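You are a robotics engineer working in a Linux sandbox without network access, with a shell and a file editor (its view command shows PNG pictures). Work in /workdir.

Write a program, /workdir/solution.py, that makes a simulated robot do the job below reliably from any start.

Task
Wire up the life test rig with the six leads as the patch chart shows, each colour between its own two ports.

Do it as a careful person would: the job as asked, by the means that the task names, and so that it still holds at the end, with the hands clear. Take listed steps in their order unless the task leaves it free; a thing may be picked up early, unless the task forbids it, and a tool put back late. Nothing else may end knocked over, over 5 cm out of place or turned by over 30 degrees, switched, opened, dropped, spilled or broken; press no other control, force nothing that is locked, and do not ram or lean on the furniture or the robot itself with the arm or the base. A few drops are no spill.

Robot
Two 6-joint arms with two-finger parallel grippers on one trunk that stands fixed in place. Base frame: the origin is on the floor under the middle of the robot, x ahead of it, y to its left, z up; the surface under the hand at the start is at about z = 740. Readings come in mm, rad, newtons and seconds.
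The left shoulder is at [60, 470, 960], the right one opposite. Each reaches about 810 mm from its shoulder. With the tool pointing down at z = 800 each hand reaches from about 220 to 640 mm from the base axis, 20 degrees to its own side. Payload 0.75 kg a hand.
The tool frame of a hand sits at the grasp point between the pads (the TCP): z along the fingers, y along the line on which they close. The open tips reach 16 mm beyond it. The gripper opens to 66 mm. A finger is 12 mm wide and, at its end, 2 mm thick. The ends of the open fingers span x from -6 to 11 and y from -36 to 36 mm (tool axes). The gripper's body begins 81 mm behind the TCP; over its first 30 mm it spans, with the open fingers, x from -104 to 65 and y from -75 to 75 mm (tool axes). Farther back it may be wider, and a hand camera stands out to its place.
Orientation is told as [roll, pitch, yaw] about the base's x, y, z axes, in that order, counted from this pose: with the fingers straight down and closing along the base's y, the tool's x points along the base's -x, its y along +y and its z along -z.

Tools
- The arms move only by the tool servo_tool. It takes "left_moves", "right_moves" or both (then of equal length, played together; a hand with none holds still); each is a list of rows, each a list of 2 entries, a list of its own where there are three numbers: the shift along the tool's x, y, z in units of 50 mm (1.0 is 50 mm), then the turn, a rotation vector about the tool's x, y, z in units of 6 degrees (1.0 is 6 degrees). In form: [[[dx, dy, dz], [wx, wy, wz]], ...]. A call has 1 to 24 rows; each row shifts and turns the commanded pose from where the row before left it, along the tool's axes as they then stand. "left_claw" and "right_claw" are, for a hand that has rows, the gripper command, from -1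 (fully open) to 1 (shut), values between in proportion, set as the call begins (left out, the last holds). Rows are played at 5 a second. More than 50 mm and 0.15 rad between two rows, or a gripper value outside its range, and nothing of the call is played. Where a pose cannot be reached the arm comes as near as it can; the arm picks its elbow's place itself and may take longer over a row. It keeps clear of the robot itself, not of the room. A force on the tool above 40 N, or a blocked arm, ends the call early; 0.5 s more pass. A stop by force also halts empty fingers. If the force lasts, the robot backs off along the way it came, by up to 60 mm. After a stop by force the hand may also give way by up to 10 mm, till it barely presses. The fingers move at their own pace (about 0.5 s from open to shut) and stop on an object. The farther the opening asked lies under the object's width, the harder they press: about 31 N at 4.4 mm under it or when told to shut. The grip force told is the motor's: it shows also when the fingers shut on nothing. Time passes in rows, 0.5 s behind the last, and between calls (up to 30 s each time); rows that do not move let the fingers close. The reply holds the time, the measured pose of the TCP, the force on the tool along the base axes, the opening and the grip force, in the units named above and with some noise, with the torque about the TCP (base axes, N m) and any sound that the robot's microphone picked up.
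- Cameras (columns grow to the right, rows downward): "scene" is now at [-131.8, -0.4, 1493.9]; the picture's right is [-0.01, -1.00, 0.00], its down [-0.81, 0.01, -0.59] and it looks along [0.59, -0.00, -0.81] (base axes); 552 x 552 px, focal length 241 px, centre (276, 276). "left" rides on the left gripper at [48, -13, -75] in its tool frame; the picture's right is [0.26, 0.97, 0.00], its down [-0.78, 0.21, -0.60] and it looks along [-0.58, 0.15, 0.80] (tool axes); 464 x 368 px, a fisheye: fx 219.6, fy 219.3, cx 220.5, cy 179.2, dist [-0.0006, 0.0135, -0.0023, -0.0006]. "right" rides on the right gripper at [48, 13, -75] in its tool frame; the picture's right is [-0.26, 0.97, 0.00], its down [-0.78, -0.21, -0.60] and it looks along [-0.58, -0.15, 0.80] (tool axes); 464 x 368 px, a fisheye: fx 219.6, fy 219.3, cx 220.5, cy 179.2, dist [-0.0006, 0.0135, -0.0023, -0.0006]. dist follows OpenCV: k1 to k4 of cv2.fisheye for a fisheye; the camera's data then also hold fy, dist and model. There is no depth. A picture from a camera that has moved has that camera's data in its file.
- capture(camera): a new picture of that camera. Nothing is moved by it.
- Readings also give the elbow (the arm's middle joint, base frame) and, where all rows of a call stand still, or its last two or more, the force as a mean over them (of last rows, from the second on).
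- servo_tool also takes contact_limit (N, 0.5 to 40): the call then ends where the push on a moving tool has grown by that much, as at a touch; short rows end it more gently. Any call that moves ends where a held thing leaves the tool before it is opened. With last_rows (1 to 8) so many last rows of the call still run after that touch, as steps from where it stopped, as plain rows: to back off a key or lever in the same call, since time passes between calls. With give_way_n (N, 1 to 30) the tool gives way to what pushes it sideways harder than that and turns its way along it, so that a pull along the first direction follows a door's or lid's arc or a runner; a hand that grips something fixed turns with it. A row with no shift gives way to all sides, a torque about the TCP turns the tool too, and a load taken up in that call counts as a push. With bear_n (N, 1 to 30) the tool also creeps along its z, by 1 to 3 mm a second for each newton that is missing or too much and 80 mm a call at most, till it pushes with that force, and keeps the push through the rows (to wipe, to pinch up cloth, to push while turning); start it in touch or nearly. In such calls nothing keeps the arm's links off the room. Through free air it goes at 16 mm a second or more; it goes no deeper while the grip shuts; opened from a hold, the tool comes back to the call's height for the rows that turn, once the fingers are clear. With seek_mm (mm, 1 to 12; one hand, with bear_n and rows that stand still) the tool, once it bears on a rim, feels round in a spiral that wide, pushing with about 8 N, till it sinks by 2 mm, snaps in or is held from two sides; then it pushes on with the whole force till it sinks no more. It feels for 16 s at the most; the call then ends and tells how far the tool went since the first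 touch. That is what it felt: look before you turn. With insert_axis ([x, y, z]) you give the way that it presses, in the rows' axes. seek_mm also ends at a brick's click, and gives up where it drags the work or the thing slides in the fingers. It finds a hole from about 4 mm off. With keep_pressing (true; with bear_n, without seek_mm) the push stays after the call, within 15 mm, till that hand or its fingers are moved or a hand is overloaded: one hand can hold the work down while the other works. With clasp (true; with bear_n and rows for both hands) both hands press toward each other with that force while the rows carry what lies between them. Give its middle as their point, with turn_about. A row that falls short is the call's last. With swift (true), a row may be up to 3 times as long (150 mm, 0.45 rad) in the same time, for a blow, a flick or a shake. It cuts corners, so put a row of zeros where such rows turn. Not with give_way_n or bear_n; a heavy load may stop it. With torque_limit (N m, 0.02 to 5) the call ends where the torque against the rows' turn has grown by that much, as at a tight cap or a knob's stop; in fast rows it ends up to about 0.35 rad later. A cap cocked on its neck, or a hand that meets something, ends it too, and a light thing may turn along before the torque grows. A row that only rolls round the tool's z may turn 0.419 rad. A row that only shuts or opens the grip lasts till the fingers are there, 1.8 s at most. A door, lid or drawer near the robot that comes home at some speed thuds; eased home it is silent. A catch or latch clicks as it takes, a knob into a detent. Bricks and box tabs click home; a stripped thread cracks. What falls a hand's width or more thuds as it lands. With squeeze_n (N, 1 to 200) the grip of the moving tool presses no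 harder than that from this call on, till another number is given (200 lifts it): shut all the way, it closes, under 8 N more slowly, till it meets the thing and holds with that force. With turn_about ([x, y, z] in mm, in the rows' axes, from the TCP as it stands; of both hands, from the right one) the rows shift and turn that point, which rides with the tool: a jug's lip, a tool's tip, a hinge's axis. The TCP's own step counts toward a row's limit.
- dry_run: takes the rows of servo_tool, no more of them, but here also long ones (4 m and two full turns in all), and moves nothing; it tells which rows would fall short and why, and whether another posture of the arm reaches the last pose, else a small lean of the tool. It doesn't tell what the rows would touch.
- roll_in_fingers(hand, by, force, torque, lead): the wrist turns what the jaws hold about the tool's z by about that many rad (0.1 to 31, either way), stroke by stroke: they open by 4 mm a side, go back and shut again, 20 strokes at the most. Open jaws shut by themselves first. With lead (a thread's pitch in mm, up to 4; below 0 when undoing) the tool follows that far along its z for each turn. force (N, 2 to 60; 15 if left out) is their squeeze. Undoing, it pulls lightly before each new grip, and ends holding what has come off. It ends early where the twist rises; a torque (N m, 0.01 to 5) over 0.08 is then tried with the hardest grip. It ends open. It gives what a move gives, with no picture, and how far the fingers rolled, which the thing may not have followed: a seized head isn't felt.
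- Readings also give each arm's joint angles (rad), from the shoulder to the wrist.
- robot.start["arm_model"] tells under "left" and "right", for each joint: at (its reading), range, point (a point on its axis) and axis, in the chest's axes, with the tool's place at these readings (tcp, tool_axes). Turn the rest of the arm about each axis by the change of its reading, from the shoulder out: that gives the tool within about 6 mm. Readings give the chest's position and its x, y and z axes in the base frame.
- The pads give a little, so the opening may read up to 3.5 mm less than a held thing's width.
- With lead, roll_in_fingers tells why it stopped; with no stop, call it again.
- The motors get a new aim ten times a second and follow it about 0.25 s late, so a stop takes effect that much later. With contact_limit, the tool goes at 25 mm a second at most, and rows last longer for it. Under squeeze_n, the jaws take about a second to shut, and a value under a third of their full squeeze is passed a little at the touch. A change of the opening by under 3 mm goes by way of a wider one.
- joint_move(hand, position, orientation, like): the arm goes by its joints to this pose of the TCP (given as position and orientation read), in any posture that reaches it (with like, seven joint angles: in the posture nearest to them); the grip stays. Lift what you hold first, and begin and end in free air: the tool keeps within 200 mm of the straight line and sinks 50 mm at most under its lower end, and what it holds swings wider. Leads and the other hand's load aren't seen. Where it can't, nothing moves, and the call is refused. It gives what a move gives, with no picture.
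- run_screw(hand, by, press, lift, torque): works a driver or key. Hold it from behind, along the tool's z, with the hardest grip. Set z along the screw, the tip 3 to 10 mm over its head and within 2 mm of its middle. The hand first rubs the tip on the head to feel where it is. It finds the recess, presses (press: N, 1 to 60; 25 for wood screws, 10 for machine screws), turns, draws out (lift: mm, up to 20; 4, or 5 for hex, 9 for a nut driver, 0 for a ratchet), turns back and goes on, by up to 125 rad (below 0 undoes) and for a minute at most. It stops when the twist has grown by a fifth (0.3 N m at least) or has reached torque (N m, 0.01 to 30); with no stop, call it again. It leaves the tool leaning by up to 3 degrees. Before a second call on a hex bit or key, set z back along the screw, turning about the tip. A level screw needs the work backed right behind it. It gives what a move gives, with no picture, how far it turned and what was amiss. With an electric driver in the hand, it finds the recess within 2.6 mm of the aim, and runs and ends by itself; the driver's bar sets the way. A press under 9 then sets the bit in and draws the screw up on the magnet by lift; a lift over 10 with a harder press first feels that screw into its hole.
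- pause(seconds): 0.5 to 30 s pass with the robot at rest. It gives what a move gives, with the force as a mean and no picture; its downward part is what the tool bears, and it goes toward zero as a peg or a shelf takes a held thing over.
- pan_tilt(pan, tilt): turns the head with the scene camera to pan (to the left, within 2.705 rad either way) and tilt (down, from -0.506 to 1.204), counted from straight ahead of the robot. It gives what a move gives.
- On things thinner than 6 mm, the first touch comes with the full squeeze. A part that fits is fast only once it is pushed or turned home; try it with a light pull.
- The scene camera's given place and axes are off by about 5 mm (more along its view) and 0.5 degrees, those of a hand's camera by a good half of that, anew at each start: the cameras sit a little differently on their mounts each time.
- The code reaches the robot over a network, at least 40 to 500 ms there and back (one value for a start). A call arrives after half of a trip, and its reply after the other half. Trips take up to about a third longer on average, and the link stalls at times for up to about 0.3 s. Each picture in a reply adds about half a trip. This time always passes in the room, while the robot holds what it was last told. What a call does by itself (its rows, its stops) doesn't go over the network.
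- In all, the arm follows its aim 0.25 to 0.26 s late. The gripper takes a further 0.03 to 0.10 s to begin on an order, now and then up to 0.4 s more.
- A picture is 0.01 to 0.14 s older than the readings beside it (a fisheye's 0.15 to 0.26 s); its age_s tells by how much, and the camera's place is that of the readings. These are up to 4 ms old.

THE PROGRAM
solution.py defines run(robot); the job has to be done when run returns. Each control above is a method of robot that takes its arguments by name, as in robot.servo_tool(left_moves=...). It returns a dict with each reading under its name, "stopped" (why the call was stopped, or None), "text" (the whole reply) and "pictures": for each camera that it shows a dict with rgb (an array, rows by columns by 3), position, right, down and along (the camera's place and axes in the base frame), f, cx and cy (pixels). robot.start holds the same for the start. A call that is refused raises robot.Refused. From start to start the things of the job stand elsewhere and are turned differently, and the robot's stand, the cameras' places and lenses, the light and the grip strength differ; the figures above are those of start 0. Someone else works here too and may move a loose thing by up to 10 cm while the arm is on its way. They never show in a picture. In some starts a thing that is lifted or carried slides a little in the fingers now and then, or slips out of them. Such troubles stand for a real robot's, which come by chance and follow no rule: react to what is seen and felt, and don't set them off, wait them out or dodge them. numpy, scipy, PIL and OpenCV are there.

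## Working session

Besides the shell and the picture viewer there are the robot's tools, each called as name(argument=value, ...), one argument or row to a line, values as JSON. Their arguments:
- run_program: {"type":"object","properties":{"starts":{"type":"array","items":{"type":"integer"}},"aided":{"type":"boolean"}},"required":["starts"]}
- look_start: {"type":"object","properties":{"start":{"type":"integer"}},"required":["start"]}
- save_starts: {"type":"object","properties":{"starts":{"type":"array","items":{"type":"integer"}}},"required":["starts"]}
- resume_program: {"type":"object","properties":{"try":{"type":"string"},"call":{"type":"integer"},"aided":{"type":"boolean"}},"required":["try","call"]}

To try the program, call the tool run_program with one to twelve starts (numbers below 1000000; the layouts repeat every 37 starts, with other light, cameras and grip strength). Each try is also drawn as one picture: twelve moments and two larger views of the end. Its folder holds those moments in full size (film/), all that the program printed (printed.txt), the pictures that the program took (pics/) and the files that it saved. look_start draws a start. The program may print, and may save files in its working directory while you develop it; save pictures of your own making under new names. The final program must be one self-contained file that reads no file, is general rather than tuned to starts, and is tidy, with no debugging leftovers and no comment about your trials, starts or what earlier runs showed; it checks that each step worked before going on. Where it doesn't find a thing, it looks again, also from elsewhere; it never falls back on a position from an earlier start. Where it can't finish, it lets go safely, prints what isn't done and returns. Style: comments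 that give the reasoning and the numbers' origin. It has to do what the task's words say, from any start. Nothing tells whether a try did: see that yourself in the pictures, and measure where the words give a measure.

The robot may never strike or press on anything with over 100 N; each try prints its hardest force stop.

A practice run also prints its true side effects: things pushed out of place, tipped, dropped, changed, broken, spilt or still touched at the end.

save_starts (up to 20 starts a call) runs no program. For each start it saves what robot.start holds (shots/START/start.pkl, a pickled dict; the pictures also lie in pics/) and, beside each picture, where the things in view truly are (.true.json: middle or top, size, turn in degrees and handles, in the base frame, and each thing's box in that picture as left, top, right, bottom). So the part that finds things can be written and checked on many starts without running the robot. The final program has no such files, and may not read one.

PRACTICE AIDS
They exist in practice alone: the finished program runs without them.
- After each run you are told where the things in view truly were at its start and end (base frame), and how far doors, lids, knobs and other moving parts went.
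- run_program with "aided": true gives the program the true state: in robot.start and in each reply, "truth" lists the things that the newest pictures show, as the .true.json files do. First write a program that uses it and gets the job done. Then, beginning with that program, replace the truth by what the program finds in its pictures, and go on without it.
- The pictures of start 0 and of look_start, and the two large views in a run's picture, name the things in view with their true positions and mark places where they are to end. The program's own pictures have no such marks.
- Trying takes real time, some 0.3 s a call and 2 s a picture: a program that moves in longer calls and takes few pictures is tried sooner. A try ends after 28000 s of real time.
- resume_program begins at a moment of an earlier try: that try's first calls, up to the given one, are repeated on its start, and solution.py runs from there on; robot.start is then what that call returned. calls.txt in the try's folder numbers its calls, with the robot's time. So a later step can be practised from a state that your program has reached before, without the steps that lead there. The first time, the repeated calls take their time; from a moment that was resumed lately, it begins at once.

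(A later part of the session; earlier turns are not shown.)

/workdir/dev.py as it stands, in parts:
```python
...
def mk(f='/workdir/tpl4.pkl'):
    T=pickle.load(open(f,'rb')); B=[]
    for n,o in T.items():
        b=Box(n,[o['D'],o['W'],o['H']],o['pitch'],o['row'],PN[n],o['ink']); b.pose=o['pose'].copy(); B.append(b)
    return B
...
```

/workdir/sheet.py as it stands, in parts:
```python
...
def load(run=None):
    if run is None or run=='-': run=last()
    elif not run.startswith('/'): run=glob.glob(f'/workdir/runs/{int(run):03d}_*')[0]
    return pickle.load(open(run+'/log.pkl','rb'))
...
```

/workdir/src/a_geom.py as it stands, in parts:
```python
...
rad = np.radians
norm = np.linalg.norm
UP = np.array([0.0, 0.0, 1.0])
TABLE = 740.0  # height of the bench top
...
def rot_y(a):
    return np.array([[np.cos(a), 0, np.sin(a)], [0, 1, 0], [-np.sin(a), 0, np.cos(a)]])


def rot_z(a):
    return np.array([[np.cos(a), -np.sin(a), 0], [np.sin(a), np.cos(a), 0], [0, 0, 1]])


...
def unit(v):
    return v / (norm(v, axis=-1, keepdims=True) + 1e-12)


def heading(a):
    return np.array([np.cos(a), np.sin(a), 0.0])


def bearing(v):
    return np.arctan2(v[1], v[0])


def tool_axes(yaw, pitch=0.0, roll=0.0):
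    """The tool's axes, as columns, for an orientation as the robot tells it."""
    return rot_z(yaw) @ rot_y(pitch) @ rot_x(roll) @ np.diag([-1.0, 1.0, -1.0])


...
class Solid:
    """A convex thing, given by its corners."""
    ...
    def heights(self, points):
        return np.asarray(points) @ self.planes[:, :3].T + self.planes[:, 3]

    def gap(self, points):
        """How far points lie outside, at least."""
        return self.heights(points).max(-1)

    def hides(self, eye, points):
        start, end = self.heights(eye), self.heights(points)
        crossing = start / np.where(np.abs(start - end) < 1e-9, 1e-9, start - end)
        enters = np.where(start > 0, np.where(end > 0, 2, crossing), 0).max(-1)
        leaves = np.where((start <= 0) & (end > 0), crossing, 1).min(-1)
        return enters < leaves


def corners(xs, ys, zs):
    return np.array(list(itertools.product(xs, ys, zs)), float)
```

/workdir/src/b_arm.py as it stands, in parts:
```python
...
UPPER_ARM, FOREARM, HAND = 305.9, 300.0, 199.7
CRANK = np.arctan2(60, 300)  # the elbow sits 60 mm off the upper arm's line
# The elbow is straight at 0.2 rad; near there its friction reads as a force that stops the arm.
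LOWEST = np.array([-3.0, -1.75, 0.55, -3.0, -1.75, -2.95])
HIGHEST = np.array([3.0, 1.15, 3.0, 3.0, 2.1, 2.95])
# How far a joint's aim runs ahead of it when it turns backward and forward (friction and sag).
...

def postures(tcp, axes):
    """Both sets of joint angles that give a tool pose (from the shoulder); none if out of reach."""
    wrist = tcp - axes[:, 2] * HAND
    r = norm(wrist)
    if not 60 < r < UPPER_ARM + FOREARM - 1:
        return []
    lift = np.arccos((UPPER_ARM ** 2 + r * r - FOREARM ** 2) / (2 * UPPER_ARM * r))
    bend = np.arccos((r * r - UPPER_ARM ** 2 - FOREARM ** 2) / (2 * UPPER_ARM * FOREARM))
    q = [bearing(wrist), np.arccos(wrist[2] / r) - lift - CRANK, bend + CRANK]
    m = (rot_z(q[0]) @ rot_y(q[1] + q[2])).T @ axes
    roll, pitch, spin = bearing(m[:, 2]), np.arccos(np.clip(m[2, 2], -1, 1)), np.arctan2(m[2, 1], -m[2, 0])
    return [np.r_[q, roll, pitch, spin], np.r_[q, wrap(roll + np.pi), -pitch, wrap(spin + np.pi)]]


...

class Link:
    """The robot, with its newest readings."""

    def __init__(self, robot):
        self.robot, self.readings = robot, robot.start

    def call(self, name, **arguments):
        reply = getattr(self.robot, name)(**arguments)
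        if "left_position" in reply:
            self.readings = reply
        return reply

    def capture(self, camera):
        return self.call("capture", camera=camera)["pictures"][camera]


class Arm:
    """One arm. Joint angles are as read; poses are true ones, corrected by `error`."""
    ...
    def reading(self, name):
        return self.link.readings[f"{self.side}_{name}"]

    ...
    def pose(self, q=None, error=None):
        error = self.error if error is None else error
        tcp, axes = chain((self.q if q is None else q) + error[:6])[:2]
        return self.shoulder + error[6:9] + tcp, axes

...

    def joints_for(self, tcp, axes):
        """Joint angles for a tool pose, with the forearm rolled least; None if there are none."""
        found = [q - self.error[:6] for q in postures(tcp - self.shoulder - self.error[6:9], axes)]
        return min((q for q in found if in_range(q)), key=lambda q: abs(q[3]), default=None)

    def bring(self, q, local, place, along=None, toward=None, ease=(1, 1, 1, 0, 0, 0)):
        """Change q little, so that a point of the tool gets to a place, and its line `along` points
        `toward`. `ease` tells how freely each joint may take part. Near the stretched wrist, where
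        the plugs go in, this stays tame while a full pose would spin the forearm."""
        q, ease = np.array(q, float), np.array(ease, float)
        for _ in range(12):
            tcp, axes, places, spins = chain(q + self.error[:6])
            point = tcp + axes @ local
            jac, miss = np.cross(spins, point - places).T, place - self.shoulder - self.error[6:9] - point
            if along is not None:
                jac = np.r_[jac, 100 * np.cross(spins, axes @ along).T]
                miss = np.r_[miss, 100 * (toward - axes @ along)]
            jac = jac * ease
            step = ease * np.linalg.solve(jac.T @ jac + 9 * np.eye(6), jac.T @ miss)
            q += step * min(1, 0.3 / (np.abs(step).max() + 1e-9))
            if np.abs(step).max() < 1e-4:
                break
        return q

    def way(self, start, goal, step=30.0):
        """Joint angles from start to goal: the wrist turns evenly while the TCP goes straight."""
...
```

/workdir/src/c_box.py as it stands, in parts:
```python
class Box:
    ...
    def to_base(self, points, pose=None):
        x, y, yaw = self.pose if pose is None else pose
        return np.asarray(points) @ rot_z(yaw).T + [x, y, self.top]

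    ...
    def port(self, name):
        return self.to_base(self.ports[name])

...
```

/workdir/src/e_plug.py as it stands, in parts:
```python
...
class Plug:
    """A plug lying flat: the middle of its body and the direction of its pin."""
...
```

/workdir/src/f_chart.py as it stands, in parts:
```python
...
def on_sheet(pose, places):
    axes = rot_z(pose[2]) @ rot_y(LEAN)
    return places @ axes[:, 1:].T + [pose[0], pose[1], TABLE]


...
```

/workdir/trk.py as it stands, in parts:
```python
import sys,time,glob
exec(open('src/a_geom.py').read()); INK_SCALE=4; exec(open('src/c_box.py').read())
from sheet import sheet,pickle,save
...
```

View /workdir/v/a.png

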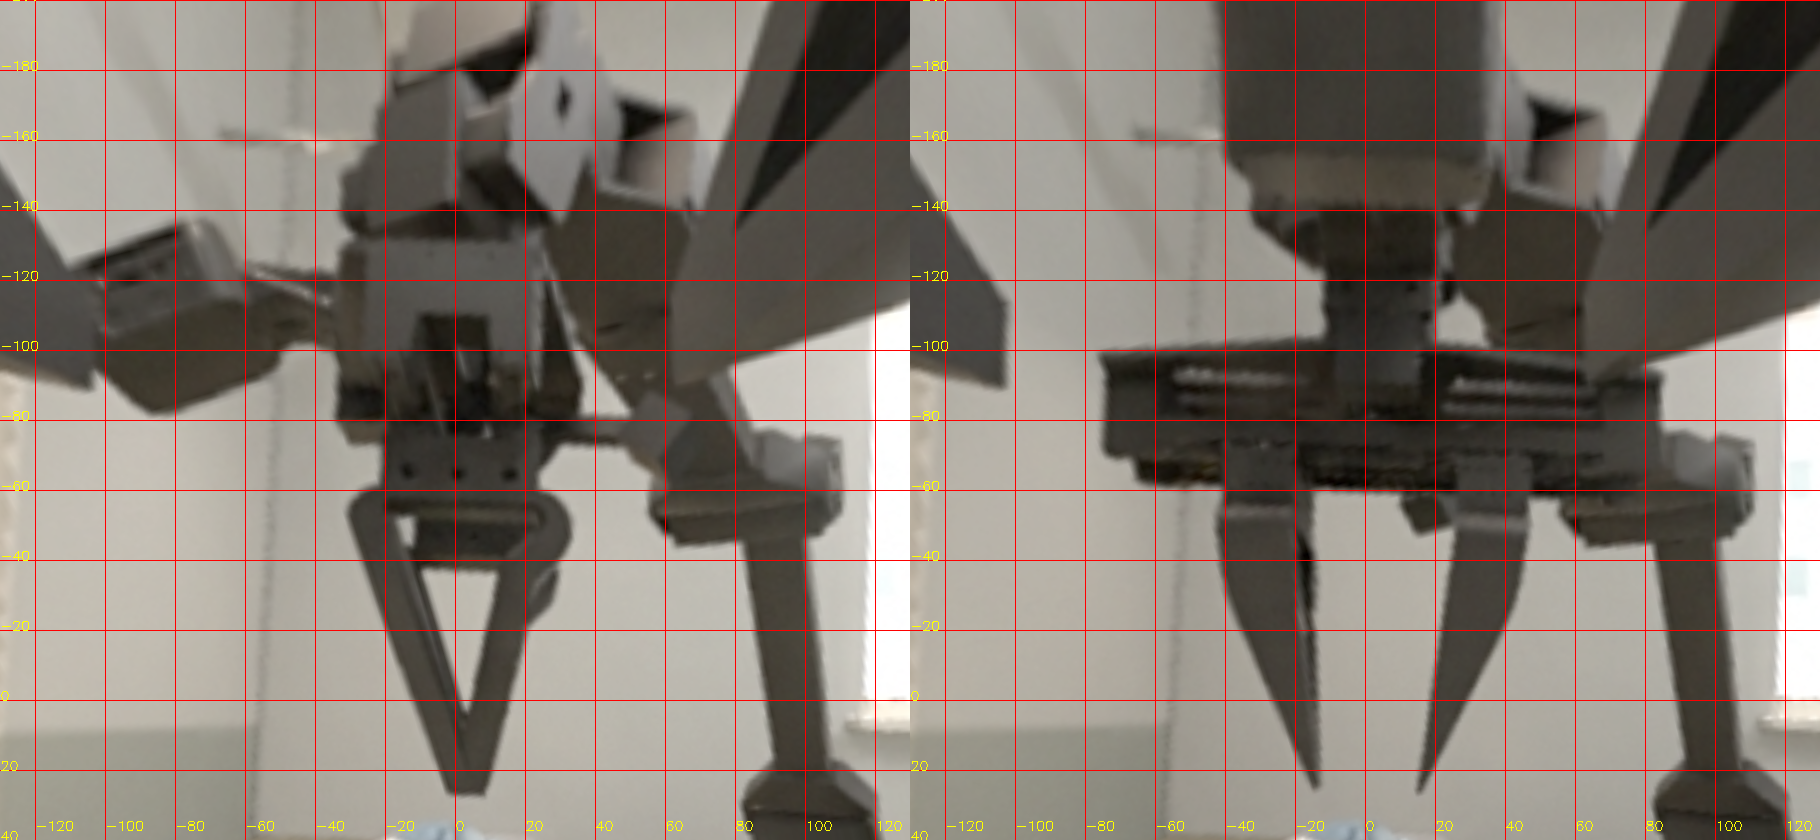

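```bash
cd /workdir; cat > src/g_hand.py <<'E'
# ---------------------------------------------------------------------------
# The hand, and what stands in its way.
# ---------------------------------------------------------------------------
FINGERTIP = 16.0  # beyond the TCP
# A lying plug is taken with the hand leaning back over its cable. At 37 degrees the bracket on
# the hand's back clears the bench then, and the camera clears the panels once the plug is upright.
TILT = rad(37)
JAWS = 27  # opening for a plug: 7 mm to spare a side, and the next plug lies 25 mm off


@functools.lru_cache(None)
def hand_shape(sign, opening):
    """The hand's convex parts in its own axes, and points spread over them.

    Fingers, camera, rail, motor and bracket, as measured in pictures of one hand by the other.
    """
    finger = np.r_[corners((-6, 7), (0, 2), (FINGERTIP,)), corners((-21, 21), (2, 24), (-32,)),
                   corners((-30, 30), (2, 29), (-62,)), corners((-22, 22), (4, 29), (-85,))] + [0, opening / 2, 0]
    parts = [finger, finger * [1, -1, 1], corners((42, 66), (13 * sign - 10, 13 * sign + 10), (-93, -73)),
             corners((-32, 30), (-77, 77), (-112, -79)), corners((-36, 30), (-36, 36), (-235, -112)),
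             corners((-110, -32), (-26, 26), (-148, -96))]
    cloud = [a + (b - a) * t for part in parts for a, b in itertools.combinations(part, 2) for t in np.linspace(0, 1, 5)]
    return [Solid(part) for part in parts], np.unique(np.round(np.array(cloud) / 2) * 2, axis=0)


class Fingers:
    """What a hand's own fingers hide from its camera."""

    def __init__(self, arm):
        self.tcp, self.axes = arm.pose()
        self.parts = hand_shape(arm.sign, round(arm.reading("opening")))[0][:2]

    def hides(self, eye, points):
        eye, points = (eye - self.tcp) @ self.axes, (points - self.tcp) @ self.axes
        # The camera's place on the hand is known to about 3 mm.
        return np.any([part.hides(eye, points, 3.0) for part in self.parts], axis=0)


class Socket:
    """A port, the colour that the chart gives it, and whether its plug is in."""

    def __init__(self, box, name):
        self.box, self.name, self.colour, self.filled = box, name, None, False

    def __str__(self):
        return f"{self.colour} lead in {self.box.name} {self.name}"

    @property
    def place(self):
        return self.box.port(self.name)

    def outline(self):
        """Points on a plug that stands here."""
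        return self.place + np.r_[corners((-6.5, 0, 6.5), (-6.5, 0, 6.5), (15, BODY)), corners((-3, 3), (-3, 3), (BODY + 10,))]


class Bench:
    """The boxes, their sockets, the chart and the robot's own stand."""

    def __init__(self, boxes):
        self.boxes, self.chart, self.solids = boxes, None, []
        self.sockets = [Socket(box, name) for box in boxes for name in box.ports]

    def rebuild(self):
        self.solids = [Solid(box.to_base(corners(*[(-d / 2, d / 2) for d in box.size[:2]], (-box.size[2], 0)))) for box in self.boxes]
        # The chart is placed by the head camera alone, so it is taken 15 mm nearer and wider.
        sheet = on_sheet(self.chart - [15, 0, 0], corners((-SHEET[0] / 2 - 15, SHEET[0] / 2 + 15), (0, SHEET[1] + 15), (0,))[:, :2])
        self.solids.append(Solid(np.r_[sheet, sheet * [1, 1, 0] + TABLE * UP]))
        # The robot's stand is 95 mm higher than the bench and ends 175 mm ahead of its middle.
        self.solids.append(Solid(corners((-300, 180), (-800, 800), (600, 838))))

    def clearance(self, arm, q, opening, filled=None):
        """How far the hand stays from boxes, chart, stand and the plugs that are in."""
        tcp, axes = arm.pose(q)
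        parts, cloud = hand_shape(arm.sign, opening)
        cloud = tcp + cloud @ axes.T
        gaps = [solid.gap(cloud).min() for solid in self.solids]
        filled = [s for s in self.sockets if s.filled] if filled is None else filled
        if filled:
            posts = (np.concatenate([s.outline() for s in filled]) - tcp) @ axes
            gaps += [part.gap(posts).min() for part in parts]
        return min(gaps)


class Grip:
    """A plug in the fingers: its pin's tip and direction in the tool's axes."""

    def __init__(self, tip, along):
        self.tip, self.along = np.array(tip, float), unit(np.array(along, float))


def grasp_pose(plug, turn, tilt, lift=0.0):
    """The tool pose that sets the fingertips on the ground on either side of a plug's middle."""
    axes = tool_axes(plug.angle + np.pi + turn, tilt)
    return plug.place - FINGERTIP * axes[:, 2] + (6 * abs(np.sin(tilt)) - THICK / 2 + lift) * UP, axes


def usual_grip():
    plug = Plug(None, np.zeros(3), 0.0, 1.0)
    tcp, axes = grasp_pose(plug, 0.0, TILT)
    return Grip((plug.tip - tcp) @ axes, heading(0.0) @ axes)


def upright_posture(bench, arm, socket, filled=None):
    """The best joint angles for pushing a plug into a socket, with their merit; None if there are none."""
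    best, grip = None, usual_grip()
    for yaw in np.arange(-1.2, 1.21, 0.08):
        axes = tool_axes(yaw, TILT - np.pi / 2)
        q = arm.joints_for(socket.place - axes @ grip.tip, axes)
        # With the wrist nearly straight the forearm spins at the least change of pose.
        if q is None or q[4] < 0.35 or q[2] < 0.62 or max(abs(q[3]), abs(q[5])) > 2.6:
            continue
        room = bench.clearance(arm, arm.bring(q, grip.tip, socket.place - PIN * UP), 20, filled)
        merit = min(room, 7) / 2 + 5 * min(q[2], 0.95) + 4 * min(q[4], 0.6) - 0.3 * abs(q[3]) - 0.5 * abs(yaw - socket.box.pose[2])
        if room > 2 and (best is None or merit > best[0]):
            best = (merit, q)
    return best
E
python3 - <<'E'
import re
s=open('src/a_geom.py').read()
s=s.replace('''    def hides(self, eye, points):
        start, end = self.heights(eye), self.heights(points)''','''    def hides(self, eye, points, margin=0.0):
        start, end = self.heights(eye) - margin, self.heights(points) - margin''')
open('src/a_geom.py','w').write(s)
s=open('src/b_arm.py').read()
a=s.index('def postures('); b=s.index('class Link:')
s=s[:a]+'''def posture(tcp, axes):
    """Joint angles for a tool pose (from the shoulder), wrist bent forward; None if out of reach."""
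    wrist = tcp - axes[:, 2] * HAND
    r = norm(wrist)
    if not 60 < r < UPPER_ARM + FOREARM - 1:
        return None
    lift = np.arccos((UPPER_ARM ** 2 + r * r - FOREARM ** 2) / (2 * UPPER_ARM * r))
    bend = np.arccos((r * r - UPPER_ARM ** 2 - FOREARM ** 2) / (2 * UPPER_ARM * FOREARM))
    q = [bearing(wrist), np.arccos(wrist[2] / r) - lift - CRANK, bend + CRANK]
    m = (rot_z(q[0]) @ rot_y(q[1] + q[2])).T @ axes
    return np.r_[q, bearing(m[:, 2]), np.arccos(np.clip(m[2, 2], -1, 1)), np.arctan2(m[2, 1], -m[2, 0])]


'''+s[b:]
a=s.index('    def joints_for('); b=s.index('    def bring(')
s=s[:a]+'''    def joints_for(self, tcp, axes):
        """Joint angles for a tool pose; None if it is out of reach."""
        q = posture(tcp - self.shoulder - self.error[6:9], axes)
        if q is None or np.any(q - self.error[:6] < LOWEST) or np.any(q - self.error[:6] > HIGHEST):
            return None
        return q - self.error[:6]

'''+s[b:]
s=s.replace("LOWEST = np.array([-3.0, -1.75, 0.55, -3.0, -1.75, -2.95])","LOWEST = np.array([-3.0, -1.75, 0.55, -2.9, 0.3, -2.95])").replace("HIGHEST = np.array([3.0, 1.15, 3.0, 3.0, 2.1, 2.95])","HIGHEST = np.array([3.0, 1.15, 3.0, 2.9, 2.1, 2.95])")
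open('src/b_arm.py','w').write(s)
E
cat > t_reach.py <<'E'
from dev import *
PO=pickle.load(open('boxes.pkl','rb')); B=mk(); PO[0]=[b.pose.copy() for b in B]
class Rb: start=pickle.load(open('shots/0/start.pkl','rb'))
link=Link(Rb); A=[Arm(link,'left'),Arm(link,'right')]
print(Rb.start['arm_model']['left']['range'],usual_grip().tip)
for s in sorted(PO):
    for b,q in zip(B,PO[s]): b.pose=q
    be=Bench(B); be.chart=np.array([B[1].pose[0]+100,0,0]); be.rebuild(); line=''; t=time.time()
    for k in be.sockets:
        line+=' '+k.name[:3]+':'
        for a in A:
            f=upright_posture(be,a,k,[]); g=f and upright_posture(be,a,k,[o for o in be.sockets if o is not k])
            line+=(a.side[0].upper() if g else a.side[0]) if f else '-'
    print('%2d'%s,line,'%.1f'%(time.time()-t))
E
python3 t_reach.py
```

```text
[[-3.05433, 3.05433], [-1.81514, 1.22173], [0.0, 0.0], [0.03491, 3.10669], [-3.05433, 3.05433], [-1.8326, 2.19911], [-3.05433, 3.05433]] [24.9  -0.   31.15]
 0  EAR:LR FEE:LR A:LR B:LR C:lR EAR:LR POS:LR NEG:LR COM:-R 1:-R 2:-R 3:-R 1.9
 1  EAR:Lr FEE:LR A:LR B:LR C:LR EAR:L- POS:L- NEG:LR COM:LR 1:LR 2:LR 3:LR 2.2
 2  EAR:LR FEE:LR A:LR B:LR C:LR EAR:L- POS:Lr NEG:LR COM:LR 1:LR 2:LR 3:LR 2.2
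 3  EAR:LR FEE:LR A:LR B:LR C:LR EAR:L- POS:L- NEG:L- COM:LR 1:LR 2:LR 3:-R 1.9
 4  EAR:LR FEE:LR A:LR B:LR C:LR EAR:L- POS:LR NEG:LR COM:LR 1:LR 2:LR 3:lR 2.2
 5  EAR:Lr FEE:LR A:LR B:LR C:LR EAR:L- POS:L- NEG:LR COM:LR 1:LR 2:lR 3:-R 1.7
 6  EAR:L- FEE:L- A:Lr B:LR C:LR EAR:L- POS:L- NEG:L- COM:Lr 1:LR 2:LR 3:LR 1.3
 7  EAR:LR FEE:LR A:LR B:LR C:LR EAR:LR POS:LR NEG:LR COM:LR 1:LR 2:LR 3:-R 1.7
 8  EAR:Lr FEE:LR A:LR B:LR C:LR EAR:L- POS:L- NEG:LR COM:LR 1:LR 2:LR 3:LR 1.4
 9  EAR:Lr FEE:LR A:LR B:LR C:LR EAR:L- POS:L- NEG:L- COM:LR 1:LR 2:LR 3:LR 1.5
10  EAR:LR FEE:LR A:LR B:LR C:LR EAR:L- POS:L- NEG:L- COM:LR 1:LR 2:LR 3:LR 1.4
11  EAR:Lr FEE:LR A:LR B:LR C:LR EAR:L- POS:L- NEG:LR COM:LR 1:LR 2:LR 3:LR 1.4
12  EAR:L- FEE:Lr A:LR B:LR C:LR EAR:L- POS:L- NEG:L- COM:Lr 1:LR 2:LR 3:-R 1.1
```

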